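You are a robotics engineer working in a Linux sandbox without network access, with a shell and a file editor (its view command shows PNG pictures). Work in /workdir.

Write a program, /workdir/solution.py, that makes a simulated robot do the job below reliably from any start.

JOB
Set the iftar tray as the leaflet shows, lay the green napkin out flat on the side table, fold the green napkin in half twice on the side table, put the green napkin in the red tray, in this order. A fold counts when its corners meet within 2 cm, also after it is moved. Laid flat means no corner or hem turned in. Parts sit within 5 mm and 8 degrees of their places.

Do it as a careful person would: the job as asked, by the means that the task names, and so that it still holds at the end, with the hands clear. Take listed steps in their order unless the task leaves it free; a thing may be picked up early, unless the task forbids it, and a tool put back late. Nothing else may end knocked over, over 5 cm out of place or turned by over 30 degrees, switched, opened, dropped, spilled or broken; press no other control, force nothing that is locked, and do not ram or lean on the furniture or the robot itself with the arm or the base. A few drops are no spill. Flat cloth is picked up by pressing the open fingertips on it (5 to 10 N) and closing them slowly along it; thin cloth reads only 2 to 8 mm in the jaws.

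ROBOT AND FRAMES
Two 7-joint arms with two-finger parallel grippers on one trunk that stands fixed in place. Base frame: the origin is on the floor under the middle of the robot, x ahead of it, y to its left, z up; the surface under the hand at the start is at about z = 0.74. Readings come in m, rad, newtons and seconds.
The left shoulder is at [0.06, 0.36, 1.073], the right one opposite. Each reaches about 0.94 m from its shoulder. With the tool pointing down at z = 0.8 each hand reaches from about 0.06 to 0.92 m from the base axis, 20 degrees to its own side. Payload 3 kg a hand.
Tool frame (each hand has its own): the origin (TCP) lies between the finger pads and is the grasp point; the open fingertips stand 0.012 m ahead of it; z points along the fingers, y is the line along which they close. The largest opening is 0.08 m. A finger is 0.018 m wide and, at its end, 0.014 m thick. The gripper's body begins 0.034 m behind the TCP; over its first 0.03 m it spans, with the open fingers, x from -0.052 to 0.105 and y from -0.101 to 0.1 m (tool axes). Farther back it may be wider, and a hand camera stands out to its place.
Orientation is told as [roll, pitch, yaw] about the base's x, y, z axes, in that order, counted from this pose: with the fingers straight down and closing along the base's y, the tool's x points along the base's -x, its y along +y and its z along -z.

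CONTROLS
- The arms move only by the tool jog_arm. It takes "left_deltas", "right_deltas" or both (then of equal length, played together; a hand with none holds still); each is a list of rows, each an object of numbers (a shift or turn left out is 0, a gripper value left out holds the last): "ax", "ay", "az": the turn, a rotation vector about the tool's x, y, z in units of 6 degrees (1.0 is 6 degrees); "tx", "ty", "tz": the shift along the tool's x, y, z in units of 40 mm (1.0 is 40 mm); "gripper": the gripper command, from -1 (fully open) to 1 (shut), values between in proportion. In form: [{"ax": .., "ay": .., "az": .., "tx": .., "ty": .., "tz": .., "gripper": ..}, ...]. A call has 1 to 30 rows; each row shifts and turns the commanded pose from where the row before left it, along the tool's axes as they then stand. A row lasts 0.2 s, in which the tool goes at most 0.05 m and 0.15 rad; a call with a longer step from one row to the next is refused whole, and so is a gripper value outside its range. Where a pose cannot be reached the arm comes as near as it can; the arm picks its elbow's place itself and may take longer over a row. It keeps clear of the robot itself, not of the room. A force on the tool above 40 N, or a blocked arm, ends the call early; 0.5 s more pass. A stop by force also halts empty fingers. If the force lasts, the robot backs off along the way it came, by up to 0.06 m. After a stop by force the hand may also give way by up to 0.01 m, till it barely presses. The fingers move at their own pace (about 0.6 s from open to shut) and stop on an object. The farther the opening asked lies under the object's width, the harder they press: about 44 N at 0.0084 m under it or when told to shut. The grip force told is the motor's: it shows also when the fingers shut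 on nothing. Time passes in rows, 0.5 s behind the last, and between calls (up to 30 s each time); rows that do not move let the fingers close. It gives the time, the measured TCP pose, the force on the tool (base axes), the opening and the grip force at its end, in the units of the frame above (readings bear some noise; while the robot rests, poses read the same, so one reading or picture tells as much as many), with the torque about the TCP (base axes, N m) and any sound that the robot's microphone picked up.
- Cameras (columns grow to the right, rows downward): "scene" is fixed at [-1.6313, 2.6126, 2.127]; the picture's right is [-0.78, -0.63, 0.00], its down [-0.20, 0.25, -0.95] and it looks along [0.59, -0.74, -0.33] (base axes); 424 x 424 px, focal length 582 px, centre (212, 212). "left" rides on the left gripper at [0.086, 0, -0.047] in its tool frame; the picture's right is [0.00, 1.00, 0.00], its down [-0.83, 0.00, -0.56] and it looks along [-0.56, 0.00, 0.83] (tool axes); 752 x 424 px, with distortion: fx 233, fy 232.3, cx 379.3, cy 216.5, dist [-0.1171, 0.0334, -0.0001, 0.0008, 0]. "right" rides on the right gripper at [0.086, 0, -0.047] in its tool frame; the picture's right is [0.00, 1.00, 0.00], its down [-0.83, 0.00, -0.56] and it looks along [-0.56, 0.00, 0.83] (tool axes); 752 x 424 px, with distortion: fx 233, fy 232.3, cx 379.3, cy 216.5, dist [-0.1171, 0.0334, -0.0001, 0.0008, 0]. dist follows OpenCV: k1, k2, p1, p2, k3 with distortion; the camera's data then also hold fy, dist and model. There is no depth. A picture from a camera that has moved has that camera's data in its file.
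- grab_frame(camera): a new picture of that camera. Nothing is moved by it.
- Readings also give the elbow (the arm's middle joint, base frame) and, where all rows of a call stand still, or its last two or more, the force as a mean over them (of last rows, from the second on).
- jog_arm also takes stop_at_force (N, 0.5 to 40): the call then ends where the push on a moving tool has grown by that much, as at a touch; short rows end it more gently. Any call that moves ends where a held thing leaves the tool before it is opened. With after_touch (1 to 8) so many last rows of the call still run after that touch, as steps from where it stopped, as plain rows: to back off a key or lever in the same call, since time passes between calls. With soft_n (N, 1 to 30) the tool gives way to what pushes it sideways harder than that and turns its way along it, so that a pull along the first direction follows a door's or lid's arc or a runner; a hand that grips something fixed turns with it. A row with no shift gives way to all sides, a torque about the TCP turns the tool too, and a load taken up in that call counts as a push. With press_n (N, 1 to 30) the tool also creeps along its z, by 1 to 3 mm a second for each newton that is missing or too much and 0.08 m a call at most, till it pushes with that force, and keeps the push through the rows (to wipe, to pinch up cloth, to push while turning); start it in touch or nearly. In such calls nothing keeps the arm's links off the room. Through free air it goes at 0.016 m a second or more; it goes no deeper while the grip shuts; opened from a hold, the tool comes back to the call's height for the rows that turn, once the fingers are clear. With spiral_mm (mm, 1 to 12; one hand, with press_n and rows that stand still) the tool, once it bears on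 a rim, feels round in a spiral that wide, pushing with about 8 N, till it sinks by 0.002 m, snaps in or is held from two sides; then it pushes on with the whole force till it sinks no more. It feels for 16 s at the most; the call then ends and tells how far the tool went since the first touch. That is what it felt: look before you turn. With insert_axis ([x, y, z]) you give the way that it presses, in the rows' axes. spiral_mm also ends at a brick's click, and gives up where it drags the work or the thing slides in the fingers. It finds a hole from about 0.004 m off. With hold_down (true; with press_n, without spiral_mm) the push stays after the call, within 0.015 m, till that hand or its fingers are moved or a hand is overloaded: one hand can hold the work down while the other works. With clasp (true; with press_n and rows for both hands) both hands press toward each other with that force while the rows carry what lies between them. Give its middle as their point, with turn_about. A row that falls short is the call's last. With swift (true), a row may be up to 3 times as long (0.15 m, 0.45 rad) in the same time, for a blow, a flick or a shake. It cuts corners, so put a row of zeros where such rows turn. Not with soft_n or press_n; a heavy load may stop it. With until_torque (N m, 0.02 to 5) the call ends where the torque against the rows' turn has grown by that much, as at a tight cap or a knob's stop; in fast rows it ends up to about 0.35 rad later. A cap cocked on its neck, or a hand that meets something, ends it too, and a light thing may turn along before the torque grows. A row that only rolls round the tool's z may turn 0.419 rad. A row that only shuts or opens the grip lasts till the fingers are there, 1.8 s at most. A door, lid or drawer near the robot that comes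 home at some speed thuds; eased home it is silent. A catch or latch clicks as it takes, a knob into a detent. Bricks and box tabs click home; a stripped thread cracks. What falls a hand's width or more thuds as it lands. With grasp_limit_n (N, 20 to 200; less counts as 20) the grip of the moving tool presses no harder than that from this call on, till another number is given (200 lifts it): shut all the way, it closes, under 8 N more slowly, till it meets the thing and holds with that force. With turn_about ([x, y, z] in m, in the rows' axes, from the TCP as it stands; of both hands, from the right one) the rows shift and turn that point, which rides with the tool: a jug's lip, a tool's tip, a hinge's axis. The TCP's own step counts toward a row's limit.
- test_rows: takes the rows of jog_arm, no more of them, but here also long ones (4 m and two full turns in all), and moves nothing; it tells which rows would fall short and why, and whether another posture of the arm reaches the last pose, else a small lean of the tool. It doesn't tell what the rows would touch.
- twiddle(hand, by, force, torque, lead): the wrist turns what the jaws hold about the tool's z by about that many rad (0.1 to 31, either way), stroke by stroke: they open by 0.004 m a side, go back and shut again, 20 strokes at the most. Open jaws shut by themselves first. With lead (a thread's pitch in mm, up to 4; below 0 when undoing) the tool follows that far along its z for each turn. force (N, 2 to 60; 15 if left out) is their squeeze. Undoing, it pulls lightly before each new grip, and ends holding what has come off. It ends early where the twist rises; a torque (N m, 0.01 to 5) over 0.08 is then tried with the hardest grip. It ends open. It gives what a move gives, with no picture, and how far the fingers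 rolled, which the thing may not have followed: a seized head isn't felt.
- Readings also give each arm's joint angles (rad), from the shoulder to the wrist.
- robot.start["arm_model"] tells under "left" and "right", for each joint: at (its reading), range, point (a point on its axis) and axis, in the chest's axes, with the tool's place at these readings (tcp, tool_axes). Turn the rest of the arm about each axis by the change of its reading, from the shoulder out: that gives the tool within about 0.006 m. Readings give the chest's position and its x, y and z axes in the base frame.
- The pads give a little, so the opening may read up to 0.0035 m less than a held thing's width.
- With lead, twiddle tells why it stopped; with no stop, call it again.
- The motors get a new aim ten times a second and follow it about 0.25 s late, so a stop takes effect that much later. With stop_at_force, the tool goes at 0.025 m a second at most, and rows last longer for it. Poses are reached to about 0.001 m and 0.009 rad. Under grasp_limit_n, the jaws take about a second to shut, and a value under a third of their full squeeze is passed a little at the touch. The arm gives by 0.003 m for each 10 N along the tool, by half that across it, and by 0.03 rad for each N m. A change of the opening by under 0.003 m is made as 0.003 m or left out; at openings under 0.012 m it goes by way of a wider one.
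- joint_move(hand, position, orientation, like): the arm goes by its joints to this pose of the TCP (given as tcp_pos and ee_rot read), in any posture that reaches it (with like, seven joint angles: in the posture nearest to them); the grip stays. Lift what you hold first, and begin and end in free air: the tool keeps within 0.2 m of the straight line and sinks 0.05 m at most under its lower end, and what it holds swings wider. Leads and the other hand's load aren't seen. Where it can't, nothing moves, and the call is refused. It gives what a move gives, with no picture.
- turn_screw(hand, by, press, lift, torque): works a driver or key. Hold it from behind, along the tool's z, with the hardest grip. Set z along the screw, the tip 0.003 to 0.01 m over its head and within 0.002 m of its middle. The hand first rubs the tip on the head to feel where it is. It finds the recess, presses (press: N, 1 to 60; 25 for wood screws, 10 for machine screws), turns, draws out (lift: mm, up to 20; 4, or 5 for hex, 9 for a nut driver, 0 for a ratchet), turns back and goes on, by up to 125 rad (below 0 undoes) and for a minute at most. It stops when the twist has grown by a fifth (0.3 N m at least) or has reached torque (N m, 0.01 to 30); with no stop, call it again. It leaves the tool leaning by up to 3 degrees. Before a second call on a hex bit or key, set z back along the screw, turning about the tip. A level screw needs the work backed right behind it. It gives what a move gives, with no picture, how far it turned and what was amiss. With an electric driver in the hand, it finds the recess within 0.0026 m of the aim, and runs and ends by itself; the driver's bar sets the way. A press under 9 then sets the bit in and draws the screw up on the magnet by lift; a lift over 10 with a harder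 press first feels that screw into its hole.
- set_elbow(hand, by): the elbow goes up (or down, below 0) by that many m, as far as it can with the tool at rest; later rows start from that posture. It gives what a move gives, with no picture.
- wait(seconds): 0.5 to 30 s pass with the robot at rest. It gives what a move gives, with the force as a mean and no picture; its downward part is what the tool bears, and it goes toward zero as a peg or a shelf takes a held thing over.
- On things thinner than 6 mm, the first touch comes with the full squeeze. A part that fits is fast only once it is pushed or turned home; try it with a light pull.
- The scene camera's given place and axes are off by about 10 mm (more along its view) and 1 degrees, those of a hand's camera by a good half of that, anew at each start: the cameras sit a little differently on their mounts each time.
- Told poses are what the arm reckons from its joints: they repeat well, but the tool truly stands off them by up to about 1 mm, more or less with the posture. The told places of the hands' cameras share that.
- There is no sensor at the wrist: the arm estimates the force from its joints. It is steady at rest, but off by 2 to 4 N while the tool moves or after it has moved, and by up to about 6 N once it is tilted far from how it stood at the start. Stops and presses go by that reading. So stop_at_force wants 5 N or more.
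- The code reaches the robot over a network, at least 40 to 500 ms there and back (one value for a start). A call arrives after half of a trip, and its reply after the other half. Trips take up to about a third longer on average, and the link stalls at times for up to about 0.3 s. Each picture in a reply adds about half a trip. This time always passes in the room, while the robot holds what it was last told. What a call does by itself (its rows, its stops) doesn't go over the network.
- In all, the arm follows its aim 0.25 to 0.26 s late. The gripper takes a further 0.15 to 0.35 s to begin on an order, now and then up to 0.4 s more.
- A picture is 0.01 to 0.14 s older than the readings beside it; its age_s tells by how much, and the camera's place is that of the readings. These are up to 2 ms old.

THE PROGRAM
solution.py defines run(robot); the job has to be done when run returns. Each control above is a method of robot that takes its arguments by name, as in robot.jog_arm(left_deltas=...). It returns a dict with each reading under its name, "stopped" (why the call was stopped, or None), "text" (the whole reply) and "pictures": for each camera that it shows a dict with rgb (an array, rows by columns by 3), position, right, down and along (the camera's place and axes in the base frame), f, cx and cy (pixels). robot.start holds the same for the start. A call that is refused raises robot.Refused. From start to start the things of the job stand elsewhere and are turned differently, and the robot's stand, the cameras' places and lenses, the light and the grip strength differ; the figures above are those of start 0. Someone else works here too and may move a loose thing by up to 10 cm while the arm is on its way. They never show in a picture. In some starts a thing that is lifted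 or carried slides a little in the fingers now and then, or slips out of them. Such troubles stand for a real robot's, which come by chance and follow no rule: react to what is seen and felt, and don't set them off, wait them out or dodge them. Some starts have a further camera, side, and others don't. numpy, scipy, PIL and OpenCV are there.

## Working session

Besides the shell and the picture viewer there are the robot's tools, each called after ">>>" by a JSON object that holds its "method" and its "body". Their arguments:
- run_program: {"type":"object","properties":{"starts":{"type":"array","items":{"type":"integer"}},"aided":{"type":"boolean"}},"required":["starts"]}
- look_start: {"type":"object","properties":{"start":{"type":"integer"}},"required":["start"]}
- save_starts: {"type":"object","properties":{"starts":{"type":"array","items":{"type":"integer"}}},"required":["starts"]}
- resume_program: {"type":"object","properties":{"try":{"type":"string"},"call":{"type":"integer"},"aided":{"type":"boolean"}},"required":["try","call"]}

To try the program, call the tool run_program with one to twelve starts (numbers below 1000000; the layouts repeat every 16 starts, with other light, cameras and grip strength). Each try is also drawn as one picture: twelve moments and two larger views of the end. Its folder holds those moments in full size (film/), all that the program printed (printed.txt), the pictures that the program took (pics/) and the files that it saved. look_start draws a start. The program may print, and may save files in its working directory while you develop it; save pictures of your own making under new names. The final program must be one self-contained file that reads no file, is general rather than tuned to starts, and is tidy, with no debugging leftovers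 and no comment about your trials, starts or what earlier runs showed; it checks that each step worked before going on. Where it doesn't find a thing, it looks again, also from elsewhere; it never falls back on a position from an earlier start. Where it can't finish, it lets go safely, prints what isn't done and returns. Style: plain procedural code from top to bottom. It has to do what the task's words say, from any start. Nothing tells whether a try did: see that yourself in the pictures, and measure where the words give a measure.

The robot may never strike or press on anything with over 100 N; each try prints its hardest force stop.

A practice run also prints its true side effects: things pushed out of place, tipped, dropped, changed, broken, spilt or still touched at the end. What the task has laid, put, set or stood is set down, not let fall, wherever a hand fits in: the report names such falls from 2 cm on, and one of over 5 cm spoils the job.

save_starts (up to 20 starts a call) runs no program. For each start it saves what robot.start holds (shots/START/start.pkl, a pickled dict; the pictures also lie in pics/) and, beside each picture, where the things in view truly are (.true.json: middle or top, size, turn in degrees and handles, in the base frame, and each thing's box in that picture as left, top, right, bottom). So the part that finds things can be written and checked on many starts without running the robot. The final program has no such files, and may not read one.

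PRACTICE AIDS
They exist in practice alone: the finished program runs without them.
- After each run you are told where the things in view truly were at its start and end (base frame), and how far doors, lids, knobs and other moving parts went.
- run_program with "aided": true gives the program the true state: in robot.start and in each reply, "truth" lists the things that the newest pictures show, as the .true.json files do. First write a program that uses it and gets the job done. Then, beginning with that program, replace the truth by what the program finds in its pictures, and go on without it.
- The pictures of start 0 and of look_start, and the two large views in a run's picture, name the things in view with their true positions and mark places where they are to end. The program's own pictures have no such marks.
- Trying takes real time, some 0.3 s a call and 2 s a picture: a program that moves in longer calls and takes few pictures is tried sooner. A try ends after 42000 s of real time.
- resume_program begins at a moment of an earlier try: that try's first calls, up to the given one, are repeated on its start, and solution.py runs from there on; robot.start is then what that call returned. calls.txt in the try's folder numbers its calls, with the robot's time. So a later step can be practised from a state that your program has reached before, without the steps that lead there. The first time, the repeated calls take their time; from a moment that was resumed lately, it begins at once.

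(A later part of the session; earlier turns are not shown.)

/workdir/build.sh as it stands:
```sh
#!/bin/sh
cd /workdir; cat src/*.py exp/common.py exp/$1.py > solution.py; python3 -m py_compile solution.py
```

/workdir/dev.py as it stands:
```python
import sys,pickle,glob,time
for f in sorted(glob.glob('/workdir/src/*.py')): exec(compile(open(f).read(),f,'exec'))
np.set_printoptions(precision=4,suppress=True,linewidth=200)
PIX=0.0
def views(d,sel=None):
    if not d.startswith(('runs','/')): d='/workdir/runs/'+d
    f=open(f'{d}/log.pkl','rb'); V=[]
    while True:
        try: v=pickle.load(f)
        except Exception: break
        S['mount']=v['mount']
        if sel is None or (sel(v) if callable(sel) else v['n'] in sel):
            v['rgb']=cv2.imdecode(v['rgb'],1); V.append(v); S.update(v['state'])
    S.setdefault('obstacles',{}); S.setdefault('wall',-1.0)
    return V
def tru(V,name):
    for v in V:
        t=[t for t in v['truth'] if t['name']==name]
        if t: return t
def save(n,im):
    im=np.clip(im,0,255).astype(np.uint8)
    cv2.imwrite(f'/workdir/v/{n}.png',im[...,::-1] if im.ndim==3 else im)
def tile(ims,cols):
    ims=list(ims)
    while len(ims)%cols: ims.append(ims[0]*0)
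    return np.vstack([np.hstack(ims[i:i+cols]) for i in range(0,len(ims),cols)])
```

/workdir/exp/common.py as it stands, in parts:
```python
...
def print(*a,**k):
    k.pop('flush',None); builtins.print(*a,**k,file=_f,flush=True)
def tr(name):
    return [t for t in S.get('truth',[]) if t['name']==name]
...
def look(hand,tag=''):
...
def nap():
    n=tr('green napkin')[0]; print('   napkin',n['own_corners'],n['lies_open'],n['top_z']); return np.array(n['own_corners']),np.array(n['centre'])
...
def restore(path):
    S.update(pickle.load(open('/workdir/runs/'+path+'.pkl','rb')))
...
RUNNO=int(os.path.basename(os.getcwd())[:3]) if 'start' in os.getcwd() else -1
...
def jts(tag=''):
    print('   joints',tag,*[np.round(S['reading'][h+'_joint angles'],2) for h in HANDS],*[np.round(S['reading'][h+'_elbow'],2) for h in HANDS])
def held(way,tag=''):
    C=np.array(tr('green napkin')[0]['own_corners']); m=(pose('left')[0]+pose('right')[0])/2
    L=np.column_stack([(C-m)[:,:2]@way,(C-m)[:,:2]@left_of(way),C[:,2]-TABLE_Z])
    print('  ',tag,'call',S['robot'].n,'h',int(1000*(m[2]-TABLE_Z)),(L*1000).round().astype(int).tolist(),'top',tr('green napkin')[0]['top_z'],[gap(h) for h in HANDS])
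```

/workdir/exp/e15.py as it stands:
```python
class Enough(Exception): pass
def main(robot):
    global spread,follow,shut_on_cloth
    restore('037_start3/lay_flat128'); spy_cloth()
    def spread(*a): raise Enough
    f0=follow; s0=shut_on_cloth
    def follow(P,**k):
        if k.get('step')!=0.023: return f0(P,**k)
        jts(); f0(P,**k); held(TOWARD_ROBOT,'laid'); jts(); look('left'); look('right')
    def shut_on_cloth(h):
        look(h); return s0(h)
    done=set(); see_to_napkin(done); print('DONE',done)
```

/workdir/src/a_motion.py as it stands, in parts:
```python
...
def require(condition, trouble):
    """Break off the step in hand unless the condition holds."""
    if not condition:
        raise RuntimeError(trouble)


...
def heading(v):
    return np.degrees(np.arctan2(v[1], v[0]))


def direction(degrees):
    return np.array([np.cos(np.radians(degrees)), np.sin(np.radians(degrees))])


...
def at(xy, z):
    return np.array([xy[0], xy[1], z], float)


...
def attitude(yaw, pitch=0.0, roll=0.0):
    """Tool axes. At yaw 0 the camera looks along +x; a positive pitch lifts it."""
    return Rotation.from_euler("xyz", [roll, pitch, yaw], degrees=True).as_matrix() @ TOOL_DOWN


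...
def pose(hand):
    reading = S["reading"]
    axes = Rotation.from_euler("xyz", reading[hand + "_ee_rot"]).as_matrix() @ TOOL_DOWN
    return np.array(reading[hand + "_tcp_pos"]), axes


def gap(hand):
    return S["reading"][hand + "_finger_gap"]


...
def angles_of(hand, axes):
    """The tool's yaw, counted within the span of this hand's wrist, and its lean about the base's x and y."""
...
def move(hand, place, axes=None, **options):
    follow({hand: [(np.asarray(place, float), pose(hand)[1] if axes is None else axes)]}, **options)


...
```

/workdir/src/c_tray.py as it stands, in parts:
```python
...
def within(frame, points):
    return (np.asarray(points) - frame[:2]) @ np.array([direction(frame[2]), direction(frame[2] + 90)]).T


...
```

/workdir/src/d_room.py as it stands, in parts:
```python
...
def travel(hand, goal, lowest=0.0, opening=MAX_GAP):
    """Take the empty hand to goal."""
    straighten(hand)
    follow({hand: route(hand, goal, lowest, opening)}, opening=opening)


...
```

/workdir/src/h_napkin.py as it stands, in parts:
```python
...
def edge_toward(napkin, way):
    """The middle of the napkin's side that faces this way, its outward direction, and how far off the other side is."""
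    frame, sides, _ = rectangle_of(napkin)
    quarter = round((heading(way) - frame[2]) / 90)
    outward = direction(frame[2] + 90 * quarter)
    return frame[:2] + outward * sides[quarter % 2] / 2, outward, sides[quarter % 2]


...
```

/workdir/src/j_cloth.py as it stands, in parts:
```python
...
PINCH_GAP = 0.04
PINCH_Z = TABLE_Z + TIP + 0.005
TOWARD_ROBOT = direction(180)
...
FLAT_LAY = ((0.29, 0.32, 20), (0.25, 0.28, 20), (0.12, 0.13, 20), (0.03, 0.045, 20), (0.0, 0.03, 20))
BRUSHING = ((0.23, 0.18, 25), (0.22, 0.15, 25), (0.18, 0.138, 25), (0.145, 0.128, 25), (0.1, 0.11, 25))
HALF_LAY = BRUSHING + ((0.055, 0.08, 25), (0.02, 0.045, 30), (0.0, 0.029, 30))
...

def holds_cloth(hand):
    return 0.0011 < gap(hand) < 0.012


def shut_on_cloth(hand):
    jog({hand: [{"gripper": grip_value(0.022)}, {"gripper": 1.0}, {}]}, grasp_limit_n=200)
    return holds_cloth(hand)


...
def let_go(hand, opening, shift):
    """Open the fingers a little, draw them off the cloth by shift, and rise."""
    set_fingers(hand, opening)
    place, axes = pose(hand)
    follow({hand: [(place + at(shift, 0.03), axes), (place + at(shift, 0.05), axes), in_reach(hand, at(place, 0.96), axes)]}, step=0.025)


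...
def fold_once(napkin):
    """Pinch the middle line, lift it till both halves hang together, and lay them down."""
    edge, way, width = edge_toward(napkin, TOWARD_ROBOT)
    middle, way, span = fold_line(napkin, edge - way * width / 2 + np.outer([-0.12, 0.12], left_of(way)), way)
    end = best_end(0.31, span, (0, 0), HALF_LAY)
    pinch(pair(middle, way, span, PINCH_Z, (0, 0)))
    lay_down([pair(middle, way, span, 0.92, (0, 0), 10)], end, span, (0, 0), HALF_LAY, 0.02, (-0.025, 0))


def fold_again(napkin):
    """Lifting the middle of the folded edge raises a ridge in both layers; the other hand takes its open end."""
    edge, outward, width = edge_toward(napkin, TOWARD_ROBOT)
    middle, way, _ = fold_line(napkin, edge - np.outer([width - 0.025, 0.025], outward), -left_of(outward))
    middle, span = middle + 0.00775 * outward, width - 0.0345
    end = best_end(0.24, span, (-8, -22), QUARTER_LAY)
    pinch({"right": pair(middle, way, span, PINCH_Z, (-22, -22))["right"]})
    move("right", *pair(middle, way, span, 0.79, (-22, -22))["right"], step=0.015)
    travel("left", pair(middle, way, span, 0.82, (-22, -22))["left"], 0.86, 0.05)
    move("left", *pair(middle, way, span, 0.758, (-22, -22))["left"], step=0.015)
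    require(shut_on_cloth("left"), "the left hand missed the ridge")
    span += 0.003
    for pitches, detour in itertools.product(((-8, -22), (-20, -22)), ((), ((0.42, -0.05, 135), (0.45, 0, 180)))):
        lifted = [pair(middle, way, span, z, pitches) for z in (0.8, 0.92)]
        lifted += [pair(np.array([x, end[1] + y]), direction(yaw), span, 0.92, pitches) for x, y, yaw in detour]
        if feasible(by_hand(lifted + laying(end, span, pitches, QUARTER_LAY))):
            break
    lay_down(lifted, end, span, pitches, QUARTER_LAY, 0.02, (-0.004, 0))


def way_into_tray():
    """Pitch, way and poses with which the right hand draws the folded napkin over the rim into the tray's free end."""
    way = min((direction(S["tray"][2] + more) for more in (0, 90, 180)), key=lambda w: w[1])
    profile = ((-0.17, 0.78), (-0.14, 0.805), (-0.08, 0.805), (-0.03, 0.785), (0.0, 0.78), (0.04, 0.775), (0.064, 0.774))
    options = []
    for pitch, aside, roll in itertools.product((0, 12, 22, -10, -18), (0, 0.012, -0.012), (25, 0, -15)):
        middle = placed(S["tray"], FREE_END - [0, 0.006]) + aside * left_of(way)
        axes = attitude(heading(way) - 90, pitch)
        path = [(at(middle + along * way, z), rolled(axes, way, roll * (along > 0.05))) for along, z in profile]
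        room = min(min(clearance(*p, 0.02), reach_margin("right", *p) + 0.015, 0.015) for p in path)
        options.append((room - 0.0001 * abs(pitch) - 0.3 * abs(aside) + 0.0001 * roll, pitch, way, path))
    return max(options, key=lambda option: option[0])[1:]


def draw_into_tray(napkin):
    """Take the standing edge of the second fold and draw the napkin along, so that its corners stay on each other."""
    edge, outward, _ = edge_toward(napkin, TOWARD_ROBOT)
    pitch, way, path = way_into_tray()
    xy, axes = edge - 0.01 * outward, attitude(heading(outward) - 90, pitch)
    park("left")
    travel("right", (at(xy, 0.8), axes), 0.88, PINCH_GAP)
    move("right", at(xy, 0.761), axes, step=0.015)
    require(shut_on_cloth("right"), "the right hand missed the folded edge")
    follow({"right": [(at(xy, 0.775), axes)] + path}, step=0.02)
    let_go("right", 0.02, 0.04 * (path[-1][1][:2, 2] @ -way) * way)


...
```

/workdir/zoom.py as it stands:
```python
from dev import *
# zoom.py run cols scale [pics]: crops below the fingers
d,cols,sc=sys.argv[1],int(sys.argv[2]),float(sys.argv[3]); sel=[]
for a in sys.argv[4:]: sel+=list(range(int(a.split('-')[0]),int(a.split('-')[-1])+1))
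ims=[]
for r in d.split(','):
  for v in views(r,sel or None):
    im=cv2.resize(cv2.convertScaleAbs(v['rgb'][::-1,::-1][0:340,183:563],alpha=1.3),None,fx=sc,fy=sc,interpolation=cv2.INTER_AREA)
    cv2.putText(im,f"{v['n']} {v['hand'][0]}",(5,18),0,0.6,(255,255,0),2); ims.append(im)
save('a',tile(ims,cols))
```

View /workdir/v/a.png

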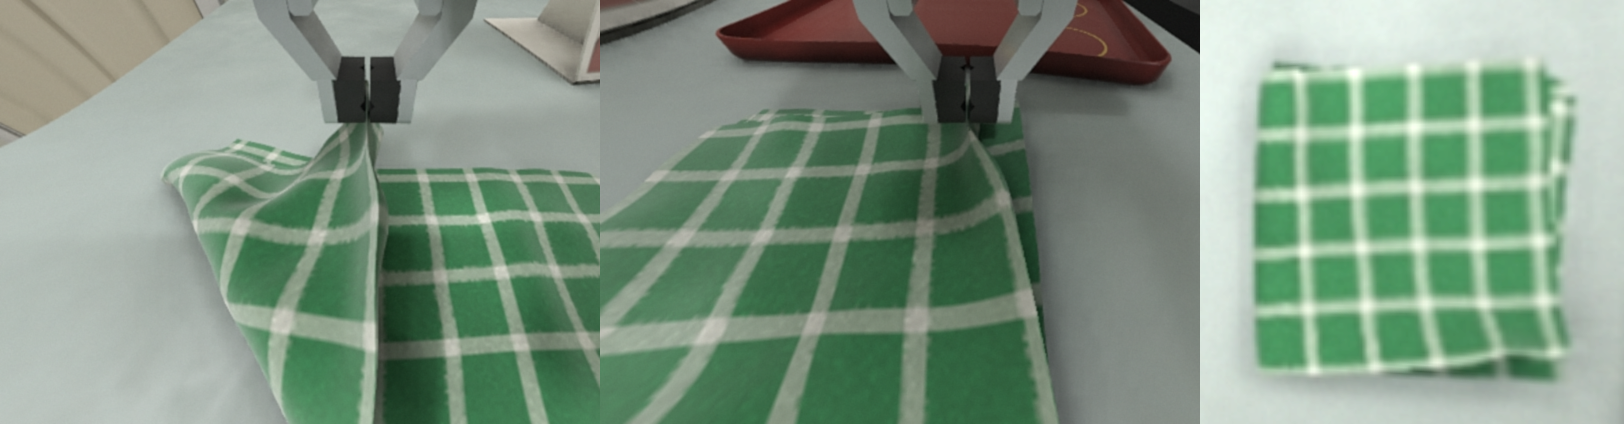

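```bash
cd /workdir && cat > exp/e18.py <<'E'
def main(robot):
    restore('047_start3/fold_once25')
    p0,A0=pose('left'); a0=angles_of('left',A0)[0]; R=.132; O=p0[:2]-R*direction(a0)
    def show(tag,pic='left'):
        if pic: look(pic)
        C=np.array(tr('green napkin')[0]['own_corners']); L=1000*np.column_stack([within(np.r_[O,a0],C[:,:2]),C[:,2]-.74])
        print(tag,L.round().astype(int).tolist(),'ang',[round(-heading(l)) for l in L],[int(1000*np.linalg.norm(a-b)) for a,b in itertools.combinations(C,2)],gap('left'))
    H={58:[.012,.025,.025,.025,.015],59:[.015,.07,.10,.06,.015],60:[.015,.06,.06,.02,.012],61:[.012,.025,.04,.075,.015]}[RUNNO]
    Q=lambda a,r,z:(at(O+r*direction(a0-a),z),attitude(a0-a))
    for A in (range(0,61,15),range(75,91,15),range(105,136,15),range(150,181,15)):
        follow({'left':[Q(a,np.sqrt(R*R-h*h),.757+h) for a in A for h in [np.interp(a,[0,30,80,140,180],H)]]},step=.02); show(A[-1])
E
./build.sh e18
```

```text
(no output)
```

>>> {"method": "resume_program", "body": {"try": "057_start3", "call": 177, "aided": true}}

```text
start 3: the program ran to its end; ended at 251 s after 12 calls; force stops 0; side effects: napkin is still touched; picture: runs/058_start3/film.png
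truly, at the start (base frame, m): red tray middle [0.422, -0.032, 0.748], turned 81.0 degrees; steel coaster middle [0.473, -0.321, 0.758], turned -86.0 degrees; tea glass middle [0.585, -0.429, 0.784], turned 171.0 degrees; glass cover middle [0.567, -0.225, 0.766], turned -114.0 degrees; date bowl middle [0.366, -0.252, 0.762], turned -86.0 degrees; date middle [0.482, -0.234, 0.759], turned -19.0 degrees; green napkin middle [0.476, 0.158, 0.759], its own corners [[0.447, 0.129, 0.741], [0.393, 0.172, 0.756], [0.443, 0.205, 0.754], [0.563, 0.099, 0.743]], 27% lying open; side table top [0.625, -0.065, 0.74], turned -90.0 degrees; red tray top [0.476, -0.041, 0.744], turned 81.0 degrees; iftar tray leaflet middle [0.801, -0.1, 0.873], turned -79.0 degrees; wooden board middle [0.446, -0.281, 0.745], turned -86.0 degrees
truly, at the end (base frame, m): red tray middle [0.422, -0.032, 0.748], turned 81.0 degrees; steel coaster middle [0.473, -0.321, 0.758], turned -86.0 degrees; tea glass middle [0.585, -0.429, 0.784], turned 171.0 degrees; glass cover middle [0.567, -0.225, 0.766], turned -114.0 degrees; date bowl middle [0.366, -0.252, 0.762], turned -86.0 degrees; date middle [0.265, -0.238, 0.749], turned -84.0 degrees; date middle [0.482, -0.234, 0.759], turned -19.0 degrees; date middle [0.272, -0.334, 0.749], turned -85.0 degrees; green napkin middle [0.464, 0.2, 0.743], its own corners [[0.52, 0.115, 0.743], [0.54, 0.129, 0.742], [0.52, 0.119, 0.741], [0.52, 0.115, 0.741]], 27% lying open; side table top [0.625, -0.065, 0.74], turned -90.0 degrees; red tray top [0.476, -0.041, 0.744], turned 81.0 degrees; wooden board middle [0.446, -0.281, 0.745], turned -86.0 degrees
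```

>>> {"method": "resume_program", "body": {"try": "057_start3", "call": 177, "aided": true}}

```text
start 3: the program ran to its end; ended at 251 s after 12 calls; force stops 0; side effects: napkin is still touched; picture: runs/059_start3/film.png
truly, at the start (base frame, m): red tray middle [0.422, -0.032, 0.748], turned 81.0 degrees; steel coaster middle [0.473, -0.321, 0.758], turned -86.0 degrees; tea glass middle [0.585, -0.429, 0.784], turned 171.0 degrees; glass cover middle [0.567, -0.225, 0.766], turned -114.0 degrees; date bowl middle [0.366, -0.252, 0.762], turned -86.0 degrees; date middle [0.482, -0.234, 0.759], turned -19.0 degrees; green napkin middle [0.476, 0.158, 0.759], its own corners [[0.447, 0.129, 0.741], [0.393, 0.172, 0.756], [0.443, 0.205, 0.754], [0.563, 0.099, 0.743]], 27% lying open; side table top [0.625, -0.065, 0.74], turned -90.0 degrees; red tray top [0.476, -0.041, 0.744], turned 81.0 degrees; iftar tray leaflet middle [0.801, -0.1, 0.873], turned -79.0 degrees; wooden board middle [0.446, -0.281, 0.745], turned -86.0 degrees
truly, at the end (base frame, m): red tray middle [0.422, -0.032, 0.748], turned 81.0 degrees; steel coaster middle [0.473, -0.321, 0.758], turned -86.0 degrees; tea glass middle [0.585, -0.429, 0.784], turned 171.0 degrees; glass cover middle [0.567, -0.225, 0.766], turned -114.0 degrees; date bowl middle [0.366, -0.252, 0.762], turned -86.0 degrees; date middle [0.265, -0.238, 0.749], turned -84.0 degrees; date middle [0.482, -0.234, 0.759], turned -19.0 degrees; date middle [0.272, -0.334, 0.749], turned -85.0 degrees; green napkin middle [0.464, 0.205, 0.743], its own corners [[0.527, 0.127, 0.743], [0.541, 0.137, 0.744], [0.534, 0.133, 0.741], [0.536, 0.131, 0.742]], 26% lying open; side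 table top [0.625, -0.065, 0.74], turned -90.0 degrees; red tray top [0.476, -0.041, 0.744], turned 81.0 degrees; wooden board middle [0.446, -0.281, 0.745], turned -86.0 degrees
```

>>> {"method": "resume_program", "body": {"try": "057_start3", "call": 177, "aided": true}}

```text
start 3: the program ran to its end; ended at 252 s after 12 calls; force stops 0; side effects: napkin is still touched; picture: runs/060_start3/film.png
truly, at the start (base frame, m): red tray middle [0.422, -0.032, 0.748], turned 81.0 degrees; steel coaster middle [0.473, -0.321, 0.758], turned -86.0 degrees; tea glass middle [0.585, -0.429, 0.784], turned 171.0 degrees; glass cover middle [0.567, -0.225, 0.766], turned -114.0 degrees; date bowl middle [0.366, -0.252, 0.762], turned -86.0 degrees; date middle [0.482, -0.234, 0.759], turned -19.0 degrees; green napkin middle [0.476, 0.158, 0.759], its own corners [[0.447, 0.129, 0.741], [0.393, 0.172, 0.756], [0.443, 0.205, 0.754], [0.563, 0.099, 0.743]], 27% lying open; side table top [0.625, -0.065, 0.74], turned -90.0 degrees; red tray top [0.476, -0.041, 0.744], turned 81.0 degrees; iftar tray leaflet middle [0.801, -0.1, 0.873], turned -79.0 degrees; wooden board middle [0.446, -0.281, 0.745], turned -86.0 degrees
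truly, at the end (base frame, m): red tray middle [0.422, -0.032, 0.748], turned 81.0 degrees; steel coaster middle [0.473, -0.321, 0.758], turned -86.0 degrees; tea glass middle [0.585, -0.429, 0.784], turned 171.0 degrees; glass cover middle [0.567, -0.225, 0.766], turned -114.0 degrees; date bowl middle [0.366, -0.252, 0.762], turned -86.0 degrees; date middle [0.265, -0.238, 0.749], turned -84.0 degrees; date middle [0.482, -0.234, 0.759], turned -19.0 degrees; date middle [0.272, -0.334, 0.749], turned -85.0 degrees; green napkin middle [0.455, 0.199, 0.744], its own corners [[0.526, 0.126, 0.741], [0.545, 0.143, 0.741], [0.498, 0.108, 0.741], [0.499, 0.106, 0.741]], 29% lying open; side table top [0.625, -0.065, 0.74], turned -90.0 degrees; red tray top [0.476, -0.041, 0.744], turned 81.0 degrees; wooden board middle [0.446, -0.281, 0.745], turned -86.0 degrees
```

>>> {"method": "resume_program", "body": {"try": "057_start3", "call": 177, "aided": true}}

```text
start 3: the program ran to its end; ended at 252 s after 12 calls; force stops 0; side effects: napkin is still touched; picture: runs/061_start3/film.png
truly, at the start (base frame, m): red tray middle [0.422, -0.032, 0.748], turned 81.0 degrees; steel coaster middle [0.473, -0.321, 0.758], turned -86.0 degrees; tea glass middle [0.585, -0.429, 0.784], turned 171.0 degrees; glass cover middle [0.567, -0.225, 0.766], turned -114.0 degrees; date bowl middle [0.366, -0.252, 0.762], turned -86.0 degrees; date middle [0.482, -0.234, 0.759], turned -19.0 degrees; green napkin middle [0.476, 0.158, 0.759], its own corners [[0.447, 0.129, 0.741], [0.393, 0.172, 0.756], [0.443, 0.205, 0.754], [0.563, 0.099, 0.743]], 27% lying open; side table top [0.625, -0.065, 0.74], turned -90.0 degrees; red tray top [0.476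, -0.041, 0.744], turned 81.0 degrees; iftar tray leaflet middle [0.801, -0.1, 0.873], turned -79.0 degrees; wooden board middle [0.446, -0.281, 0.745], turned -86.0 degrees
truly, at the end (base frame, m): red tray middle [0.422, -0.032, 0.748], turned 81.0 degrees; steel coaster middle [0.473, -0.321, 0.758], turned -86.0 degrees; tea glass middle [0.585, -0.429, 0.784], turned 171.0 degrees; glass cover middle [0.567, -0.225, 0.766], turned -114.0 degrees; date bowl middle [0.366, -0.252, 0.762], turned -86.0 degrees; date middle [0.265, -0.238, 0.749], turned -84.0 degrees; date middle [0.482, -0.234, 0.759], turned -19.0 degrees; date middle [0.272, -0.334, 0.749], turned -85.0 degrees; green napkin middle [0.465, 0.202, 0.743], its own corners [[0.522, 0.119, 0.743], [0.543, 0.134, 0.742], [0.53, 0.125, 0.741], [0.531, 0.123, 0.742]], 27% lying open; side table top [0.625, -0.065, 0.74], turned -90.0 degrees; red tray top [0.476, -0.041, 0.744], turned 81.0 degrees; wooden board middle [0.446, -0.281, 0.745], turned -86.0 degrees
```

```bash
cd /workdir; for r in 058 059 060 061; do grep -v "\[pic" runs/${r}_start3/log.txt | cut -c1-170 ; done; python3 zoom.py 058_start3,059_start3,060_start3,061_start3 8 0.6 0-3
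```

```text
60 [[138, -159, 2], [146, -156, 1], [-154, -137, 1], [-156, -139, 1]] ang [49, 47, 138, 138] [8, 292, 294, 300, 302, 2] 0.0018
90 [[111, -180, 9], [123, -166, 15], [-155, -137, 1], [-157, -138, 1]] ang [58, 53, 138, 139] [19, 269, 271, 279, 281, 2] 0.0018
135 [[-51, -204, 1], [-27, -208, 1], [-156, -136, 1], [-158, -137, 1]] ang [104, 97, 139, 139] [24, 125, 126, 147, 149, 2] 0.0018
180 [[-175, -113, 3], [-161, -133, 2], [-171, -113, 1], [-175, -113, 1]] ang [147, 140, 147, 147] [24, 4, 2, 22, 24, 3] 0.0018
60 [[99, -159, 1], [117, -154, 8], [-148, -140, 1], [-150, -142, 1]] ang [58, 53, 137, 137] [19, 247, 249, 265, 267, 2] 0.0018
90 [[31, -169, 1], [47, -172, 1], [-148, -140, 1], [-150, -142, 1]] ang [80, 75, 137, 137] [16, 181, 183, 197, 199, 2] 0.0018
135 [[-63, -181, 1], [-48, -188, 1], [-148, -140, 1], [-150, -142, 1]] ang [109, 104, 137, 137] [16, 94, 95, 110, 111, 2] 0.0018
180 [[-163, -120, 3], [-153, -134, 4], [-157, -127, 1], [-159, -129, 2]] ang [144, 139, 141, 141] [17, 9, 9, 8, 8, 3] 0.0018
60 [[151, -135, 3], [157, -133, 2], [-148, -140, 1], [-150, -142, 1]] ang [42, 40, 137, 137] [6, 299, 301, 305, 307, 2] 0.0018
90 [[87, -179, 1], [114, -158, 1], [-148, -140, 1], [-150, -142, 1]] ang [64, 54, 137, 137] [34, 238, 239, 262, 264, 2] 0.0018
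135 [[-39, -200, 1], [-13, -204, 1], [-148, -140, 1], [-150, -142, 1]] ang [101, 94, 137, 137] [26, 124, 125, 149, 150, 2] 0.0018
180 [[-164, -119, 1], [-147, -138, 1], [-182, -91, 1], [-184, -92, 1]] ang [144, 137, 153, 153] [25, 33, 33, 58, 59, 2] 0.0018
60 [[140, -155, 2], [147, -154, 1], [-153, -138, 1], [-155, -139, 1]] ang [48, 46, 138, 138] [7, 293, 295, 300, 302, 2] 0.0018
90 [[92, -185, 1], [119, -166, 9], [-154, -138, 1], [-156, -139, 1]] ang [64, 54, 138, 138] [33, 250, 252, 274, 276, 2] 0.0018
135 [[-77, -172, 1], [-52, -185, 1], [-154, -138, 1], [-156, -139, 1]] ang [114, 106, 138, 138] [28, 84, 85, 112, 113, 2] 0.0018
180 [[-171, -115, 3], [-156, -136, 2], [-165, -123, 1], [-167, -124, 2]] ang [146, 139, 143, 143] [25, 10, 9, 15, 16, 2] 0.0018
```

View /workdir/v/a.png

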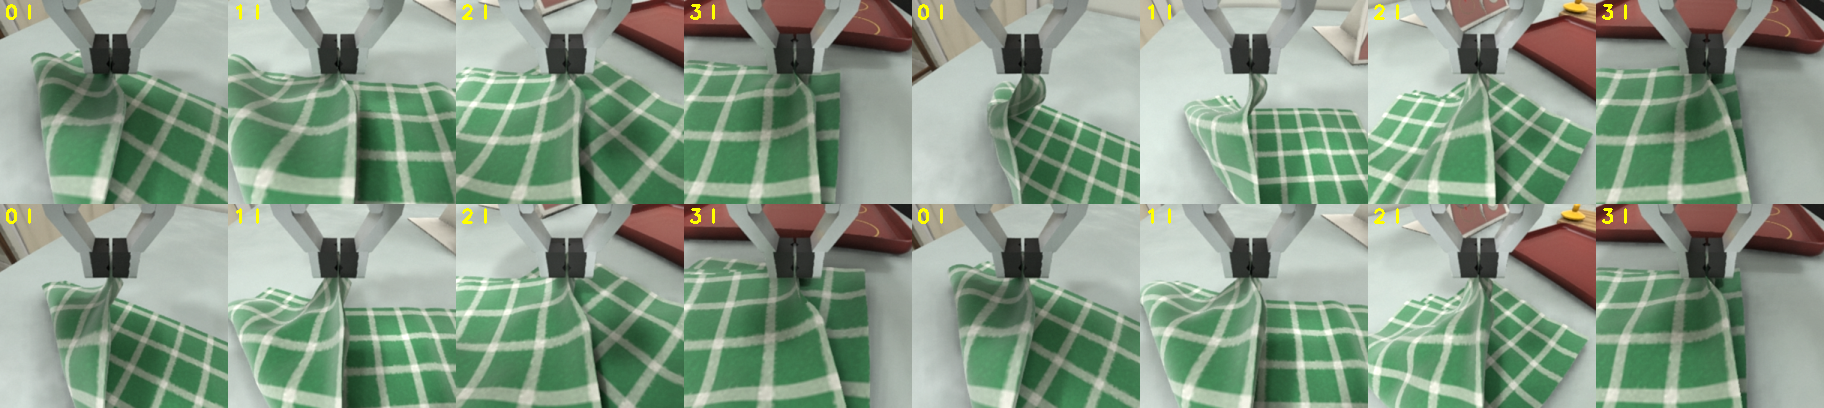

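```bash
cd /workdir && sed -i 's/H={58.*/H={62:[.02,.085,.118,.07,.015],63:[.03,.11,.13,.08,.015],64:[.015,.07,.115,.11,.015]}[RUNNO]/; s/for A in (range(0,61,15),range(75,91,15),range(105,136,15),range(150,181,15))/for A in (range(0,81,10),range(90,141,10),range(150,181,10))/' exp/e18.py && ./build.sh e18
```

```text
(no output)
```

>>> {"method": "resume_program", "body": {"try": "057_start3", "call": 177, "aided": true}}

```text
start 3: the program ran to its end; ended at 252 s after 9 calls; force stops 0; side effects: napkin is still touched; picture: runs/062_start3/film.png
truly, at the start (base frame, m): red tray middle [0.422, -0.032, 0.748], turned 81.0 degrees; steel coaster middle [0.473, -0.321, 0.758], turned -86.0 degrees; tea glass middle [0.585, -0.429, 0.784], turned 171.0 degrees; glass cover middle [0.567, -0.225, 0.766], turned -114.0 degrees; date bowl middle [0.366, -0.252, 0.762], turned -86.0 degrees; date middle [0.482, -0.234, 0.759], turned -19.0 degrees; green napkin middle [0.476, 0.158, 0.759], its own corners [[0.447, 0.129, 0.741], [0.393, 0.172, 0.756], [0.443, 0.205, 0.754], [0.563, 0.099, 0.743]], 27% lying open; side table top [0.625, -0.065, 0.74], turned -90.0 degrees; red tray top [0.476, -0.041, 0.744], turned 81.0 degrees; iftar tray leaflet middle [0.801, -0.1, 0.873], turned -79.0 degrees; wooden board middle [0.446, -0.281, 0.745], turned -86.0 degrees
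truly, at the end (base frame, m): red tray middle [0.422, -0.032, 0.748], turned 81.0 degrees; steel coaster middle [0.473, -0.321, 0.758], turned -86.0 degrees; tea glass middle [0.585, -0.429, 0.784], turned 171.0 degrees; glass cover middle [0.567, -0.225, 0.766], turned -114.0 degrees; date bowl middle [0.366, -0.252, 0.762], turned -86.0 degrees; date middle [0.265, -0.238, 0.749], turned -84.0 degrees; date middle [0.482, -0.234, 0.759], turned -19.0 degrees; date middle [0.272, -0.334, 0.749], turned -85.0 degrees; green napkin middle [0.465, 0.205, 0.746], its own corners [[0.525, 0.178, 0.743], [0.539, 0.178, 0.744], [0.535, 0.132, 0.741], [0.536, 0.13, 0.741]], 25% lying open; side table top [0.625, -0.065, 0.74], turned -90.0 degrees; red tray top [0.476, -0.041, 0.744], turned 81.0 degrees; wooden board middle [0.446, -0.281, 0.745], turned -86.0 degrees
```

>>> {"method": "resume_program", "body": {"try": "057_start3", "call": 177, "aided": true}}

```text
start 3: the program ran to its end; ended at 252 s after 9 calls; force stops 0; side effects: napkin is still touched; picture: runs/063_start3/film.png
truly, at the start (base frame, m): red tray middle [0.422, -0.032, 0.748], turned 81.0 degrees; steel coaster middle [0.473, -0.321, 0.758], turned -86.0 degrees; tea glass middle [0.585, -0.429, 0.784], turned 171.0 degrees; glass cover middle [0.567, -0.225, 0.766], turned -114.0 degrees; date bowl middle [0.366, -0.252, 0.762], turned -86.0 degrees; date middle [0.482, -0.234, 0.759], turned -19.0 degrees; green napkin middle [0.476, 0.158, 0.759], its own corners [[0.447, 0.129, 0.741], [0.393, 0.172, 0.756], [0.443, 0.205, 0.754], [0.563, 0.099, 0.743]], 27% lying open; side table top [0.625, -0.065, 0.74], turned -90.0 degrees; red tray top [0.476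, -0.041, 0.744], turned 81.0 degrees; iftar tray leaflet middle [0.801, -0.1, 0.873], turned -79.0 degrees; wooden board middle [0.446, -0.281, 0.745], turned -86.0 degrees
truly, at the end (base frame, m): red tray middle [0.422, -0.032, 0.748], turned 81.0 degrees; steel coaster middle [0.473, -0.321, 0.758], turned -86.0 degrees; tea glass middle [0.585, -0.429, 0.784], turned 171.0 degrees; glass cover middle [0.567, -0.225, 0.766], turned -114.0 degrees; date bowl middle [0.366, -0.252, 0.762], turned -86.0 degrees; date middle [0.265, -0.238, 0.749], turned -84.0 degrees; date middle [0.482, -0.234, 0.759], turned -19.0 degrees; date middle [0.272, -0.334, 0.749], turned -85.0 degrees; green napkin middle [0.462, 0.206, 0.744], its own corners [[0.531, 0.154, 0.743], [0.544, 0.154, 0.744], [0.541, 0.142, 0.741], [0.543, 0.14, 0.741]], 26% lying open; side table top [0.625, -0.065, 0.74], turned -90.0 degrees; red tray top [0.476, -0.041, 0.744], turned 81.0 degrees; wooden board middle [0.446, -0.281, 0.745], turned -86.0 degrees
```

>>> {"method": "resume_program", "body": {"try": "057_start3", "call": 177, "aided": true}}

```text
start 3: the program ran to its end; ended at 252 s after 9 calls; force stops 0; side effects: napkin is still touched; picture: runs/064_start3/film.png
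truly, at the start (base frame, m): red tray middle [0.422, -0.032, 0.748], turned 81.0 degrees; steel coaster middle [0.473, -0.321, 0.758], turned -86.0 degrees; tea glass middle [0.585, -0.429, 0.784], turned 171.0 degrees; glass cover middle [0.567, -0.225, 0.766], turned -114.0 degrees; date bowl middle [0.366, -0.252, 0.762], turned -86.0 degrees; date middle [0.482, -0.234, 0.759], turned -19.0 degrees; green napkin middle [0.476, 0.158, 0.759], its own corners [[0.447, 0.129, 0.741], [0.393, 0.172, 0.756], [0.443, 0.205, 0.754], [0.563, 0.099, 0.743]], 27% lying open; side table top [0.625, -0.065, 0.74], turned -90.0 degrees; red tray top [0.476, -0.041, 0.744], turned 81.0 degrees; iftar tray leaflet middle [0.801, -0.1, 0.873], turned -79.0 degrees; wooden board middle [0.446, -0.281, 0.745], turned -86.0 degrees
truly, at the end (base frame, m): red tray middle [0.422, -0.032, 0.748], turned 81.0 degrees; steel coaster middle [0.473, -0.321, 0.758], turned -86.0 degrees; tea glass middle [0.585, -0.429, 0.784], turned 171.0 degrees; glass cover middle [0.567, -0.225, 0.766], turned -114.0 degrees; date bowl middle [0.366, -0.252, 0.762], turned -86.0 degrees; date middle [0.265, -0.238, 0.749], turned -84.0 degrees; date middle [0.482, -0.234, 0.759], turned -19.0 degrees; date middle [0.272, -0.334, 0.749], turned -85.0 degrees; green napkin middle [0.463, 0.209, 0.746], its own corners [[0.517, 0.209, 0.742], [0.528, 0.213, 0.743], [0.548, 0.143, 0.741], [0.549, 0.141, 0.741]], 26% lying open; side table top [0.625, -0.065, 0.74], turned -90.0 degrees; red tray top [0.476, -0.041, 0.744], turned 81.0 degrees; wooden board middle [0.446, -0.281, 0.745], turned -86.0 degrees
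```

```bash
cd /workdir; for r in 062 063 064; do grep -v "\[pic" runs/${r}_start3/log.txt | cut -c1-170 ; done; python3 zoom.py 062_start3,063_start3,064_start3 9 0.55 0-3
```

```text
80 [[68, -126, 20], [96, -44, 8], [-148, -140, 1], [-150, -142, 1]] ang [62, 25, 137, 137] [87, 217, 219, 262, 264, 2] 0.0018
140 [[-37, -147, 3], [6, -149, 14], [-148, -140, 1], [-150, -142, 1]] ang [104, 88, 137, 137] [44, 111, 113, 154, 156, 2] 0.0018
180 [[-112, -118, 3], [-112, -132, 4], [-158, -128, 1], [-160, -129, 1]] ang [133, 130, 141, 141] [14, 47, 49, 46, 48, 2] 0.0018
80 [[73, -34, 12], [86, -33, 12], [-143, -142, 1], [-144, -144, 1]] ang [25, 21, 135, 135] [13, 241, 243, 253, 255, 2] 0.0018
140 [[13, -112, 19], [19, -123, 17], [-143, -142, 1], [-144, -144, 1]] ang [83, 81, 135, 135] [12, 159, 161, 163, 165, 2] 0.0018
180 [[-136, -124, 3], [-136, -137, 4], [-148, -134, 1], [-150, -136, 1]] ang [138, 135, 138, 138] [13, 15, 18, 12, 14, 2] 0.0018
80 [[9, -132, 2], [8, -136, 3], [-146, -141, 1], [-148, -143, 1]] ang [86, 87, 136, 136] [4, 155, 157, 154, 156, 2] 0.0018
140 [[-46, -120, 3], [-46, -127, 3], [-145, -143, 1], [-146, -144, 1]] ang [111, 110, 135, 135] [7, 101, 102, 100, 101, 1] 0.0018
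180 [[-81, -110, 2], [-77, -121, 3], [-147, -141, 1], [-149, -142, 1]] ang [126, 122, 136, 136] [11, 72, 75, 72, 75, 2] 0.0018
```

View /workdir/v/a.png

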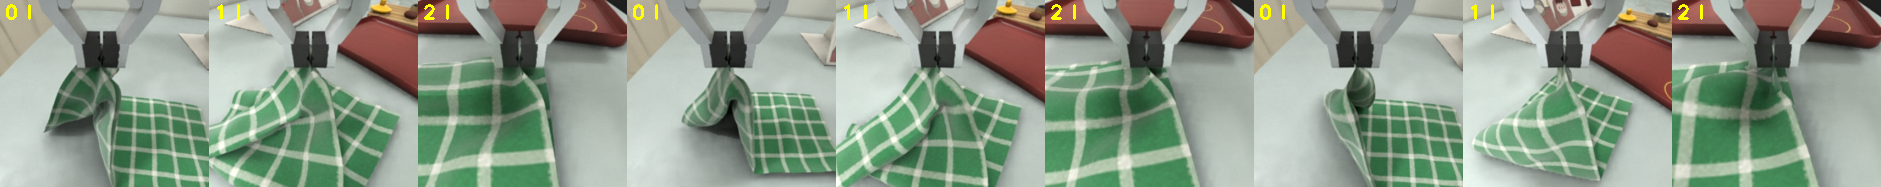

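```bash
cd /workdir
python3 - <<'E'
p='src/j_cloth.py'; s=open(p).read()
a=s.index('def fold_again'); b=s.index('def way_into_tray')
s=s[:a]+'''def take_edge(hand, place, axes):
    """Take a raised, folded edge between the fingers without pressing on the cloth beside it."""
    travel(hand, (at(place, 0.8), axes), 0.88, PINCH_GAP)
    move(hand, place, axes, step=0.015)
    require(shut_on_cloth(hand), "the fingers missed the folded edge")


def fold_again(napkin):
    """Carry one end of the folded edge in an arc round its middle, over the napkin and onto the other end."""
    edge, outward, _ = edge_toward(napkin, TOWARD_ROBOT)
    path = []
    for angle in range(0, 184, 13):
        rise = np.interp(angle, [0, 30, 80, 140, 182], [0.012, 0.064, 0.088, 0.055, 0.013])
        yaw = heading(outward) + 90 + angle
        path.append((at(edge - 0.009 * outward + np.sqrt(0.122 ** 2 - rise ** 2) * direction(yaw), PINCH_Z + rise), attitude(yaw)))
    take_edge("left", at(path[0][0], 0.766), path[0][1])
    follow({"left": path}, step=0.02)
    let_go("left", 0.02, 0.004 * outward)


'''+s[b:]
s=s.replace('''    edge, outward, _ = edge_toward(napkin, TOWARD_ROBOT)
    pitch, way, path''','''    edge, outward, _ = edge_toward(napkin, direction(-90))
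    pitch, way, path''')
s=s.replace('''    travel("right", (at(xy, 0.8), axes), 0.88, PINCH_GAP)
    move("right", at(xy, 0.761), axes, step=0.015)
    require(shut_on_cloth("right"), "the right hand missed the folded edge")
''','''    take_edge("right", at(xy, 0.757), axes)
''').replace("xy, axes = edge - 0.01 * outward,","xy, axes = edge - 0.007 * outward,")
s=s.replace("(0, 0), HALF_LAY, 0.02, (-0.025, 0))","(0, 0), HALF_LAY, 0.02, (-0.004, 0))")
a=s.index('BRUSHING = '); b=s.index('def holds_cloth')
s=s[:a]+'''HALF_LAY = ((0.23, 0.18, 25), (0.22, 0.15, 25), (0.18, 0.138, 25), (0.145, 0.128, 25), (0.1, 0.11, 25),
            (0.055, 0.08, 20), (0.02, 0.045, 12), (0.0, 0.028, 5))


'''+s[b:]
open(p,'w').write(s)
p='exp/e15.py'; s=open(p).read()
s=s.replace("        look(h); return s0(h)","        look(h); r=s0(h); look(h); nap(); return r").replace("jts(); f0(P,**k); held(TOWARD_ROBOT,'laid'); jts(); look('left'); look('right')","f0(P,**k); held(TOWARD_ROBOT,'laid')")
open(p,'w').write(s)
E
./build.sh e15
```

```text
(no output)
```

>>> {"method": "resume_program", "body": {"try": "037_start3", "call": 137, "aided": true}}

```text
start 3: the program ran to its end; ended at 548 s after 337 calls; force stops 0; side effects: none; picture: runs/065_start3/film.png
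truly, at the start (base frame, m): red tray middle [0.422, -0.032, 0.748], turned 81.0 degrees; steel coaster middle [0.473, -0.321, 0.758], turned -86.0 degrees; tea glass middle [0.585, -0.429, 0.784], turned 171.0 degrees; glass cover middle [0.567, -0.225, 0.766], turned -114.0 degrees; date bowl middle [0.366, -0.252, 0.762], turned -86.0 degrees; date middle [0.482, -0.234, 0.759], turned -19.0 degrees; green napkin middle [0.476, 0.158, 0.759], its own corners [[0.447, 0.129, 0.741], [0.393, 0.172, 0.756], [0.443, 0.205, 0.754], [0.563, 0.099, 0.743]], 27% lying open; side table top [0.625, -0.065, 0.74], turned -90.0 degrees; red tray top [0.476, -0.041, 0.744], turned 81.0 degrees; iftar tray leaflet middle [0.801, -0.1, 0.873], turned -79.0 degrees; wooden board middle [0.446, -0.281, 0.745], turned -86.0 degrees
truly, at the end (base frame, m): red tray middle [0.422, -0.032, 0.748], turned 81.0 degrees; steel coaster middle [0.473, -0.321, 0.758], turned -86.0 degrees; tea glass middle [0.585, -0.429, 0.784], turned 171.0 degrees; glass cover middle [0.567, -0.225, 0.766], turned -114.0 degrees; date bowl middle [0.366, -0.252, 0.762], turned -86.0 degrees; date middle [0.265, -0.238, 0.749], turned -84.0 degrees; date middle [0.482, -0.234, 0.759], turned -19.0 degrees; date middle [0.272, -0.334, 0.749], turned -85.0 degrees; green napkin middle [0.463, 0.278, 0.742], its own corners [[0.536, 0.427, 0.742], [0.534, 0.433, 0.741], [0.534, 0.128, 0.741], [0.532, 0.124, 0.741]], 50% lying open; side table top [0.625, -0.065, 0.74], turned -90.0 degrees; red tray top [0.476, -0.041, 0.744], turned 81.0 degrees; wooden board middle [0.446, -0.281, 0.745], turned -86.0 degrees
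```

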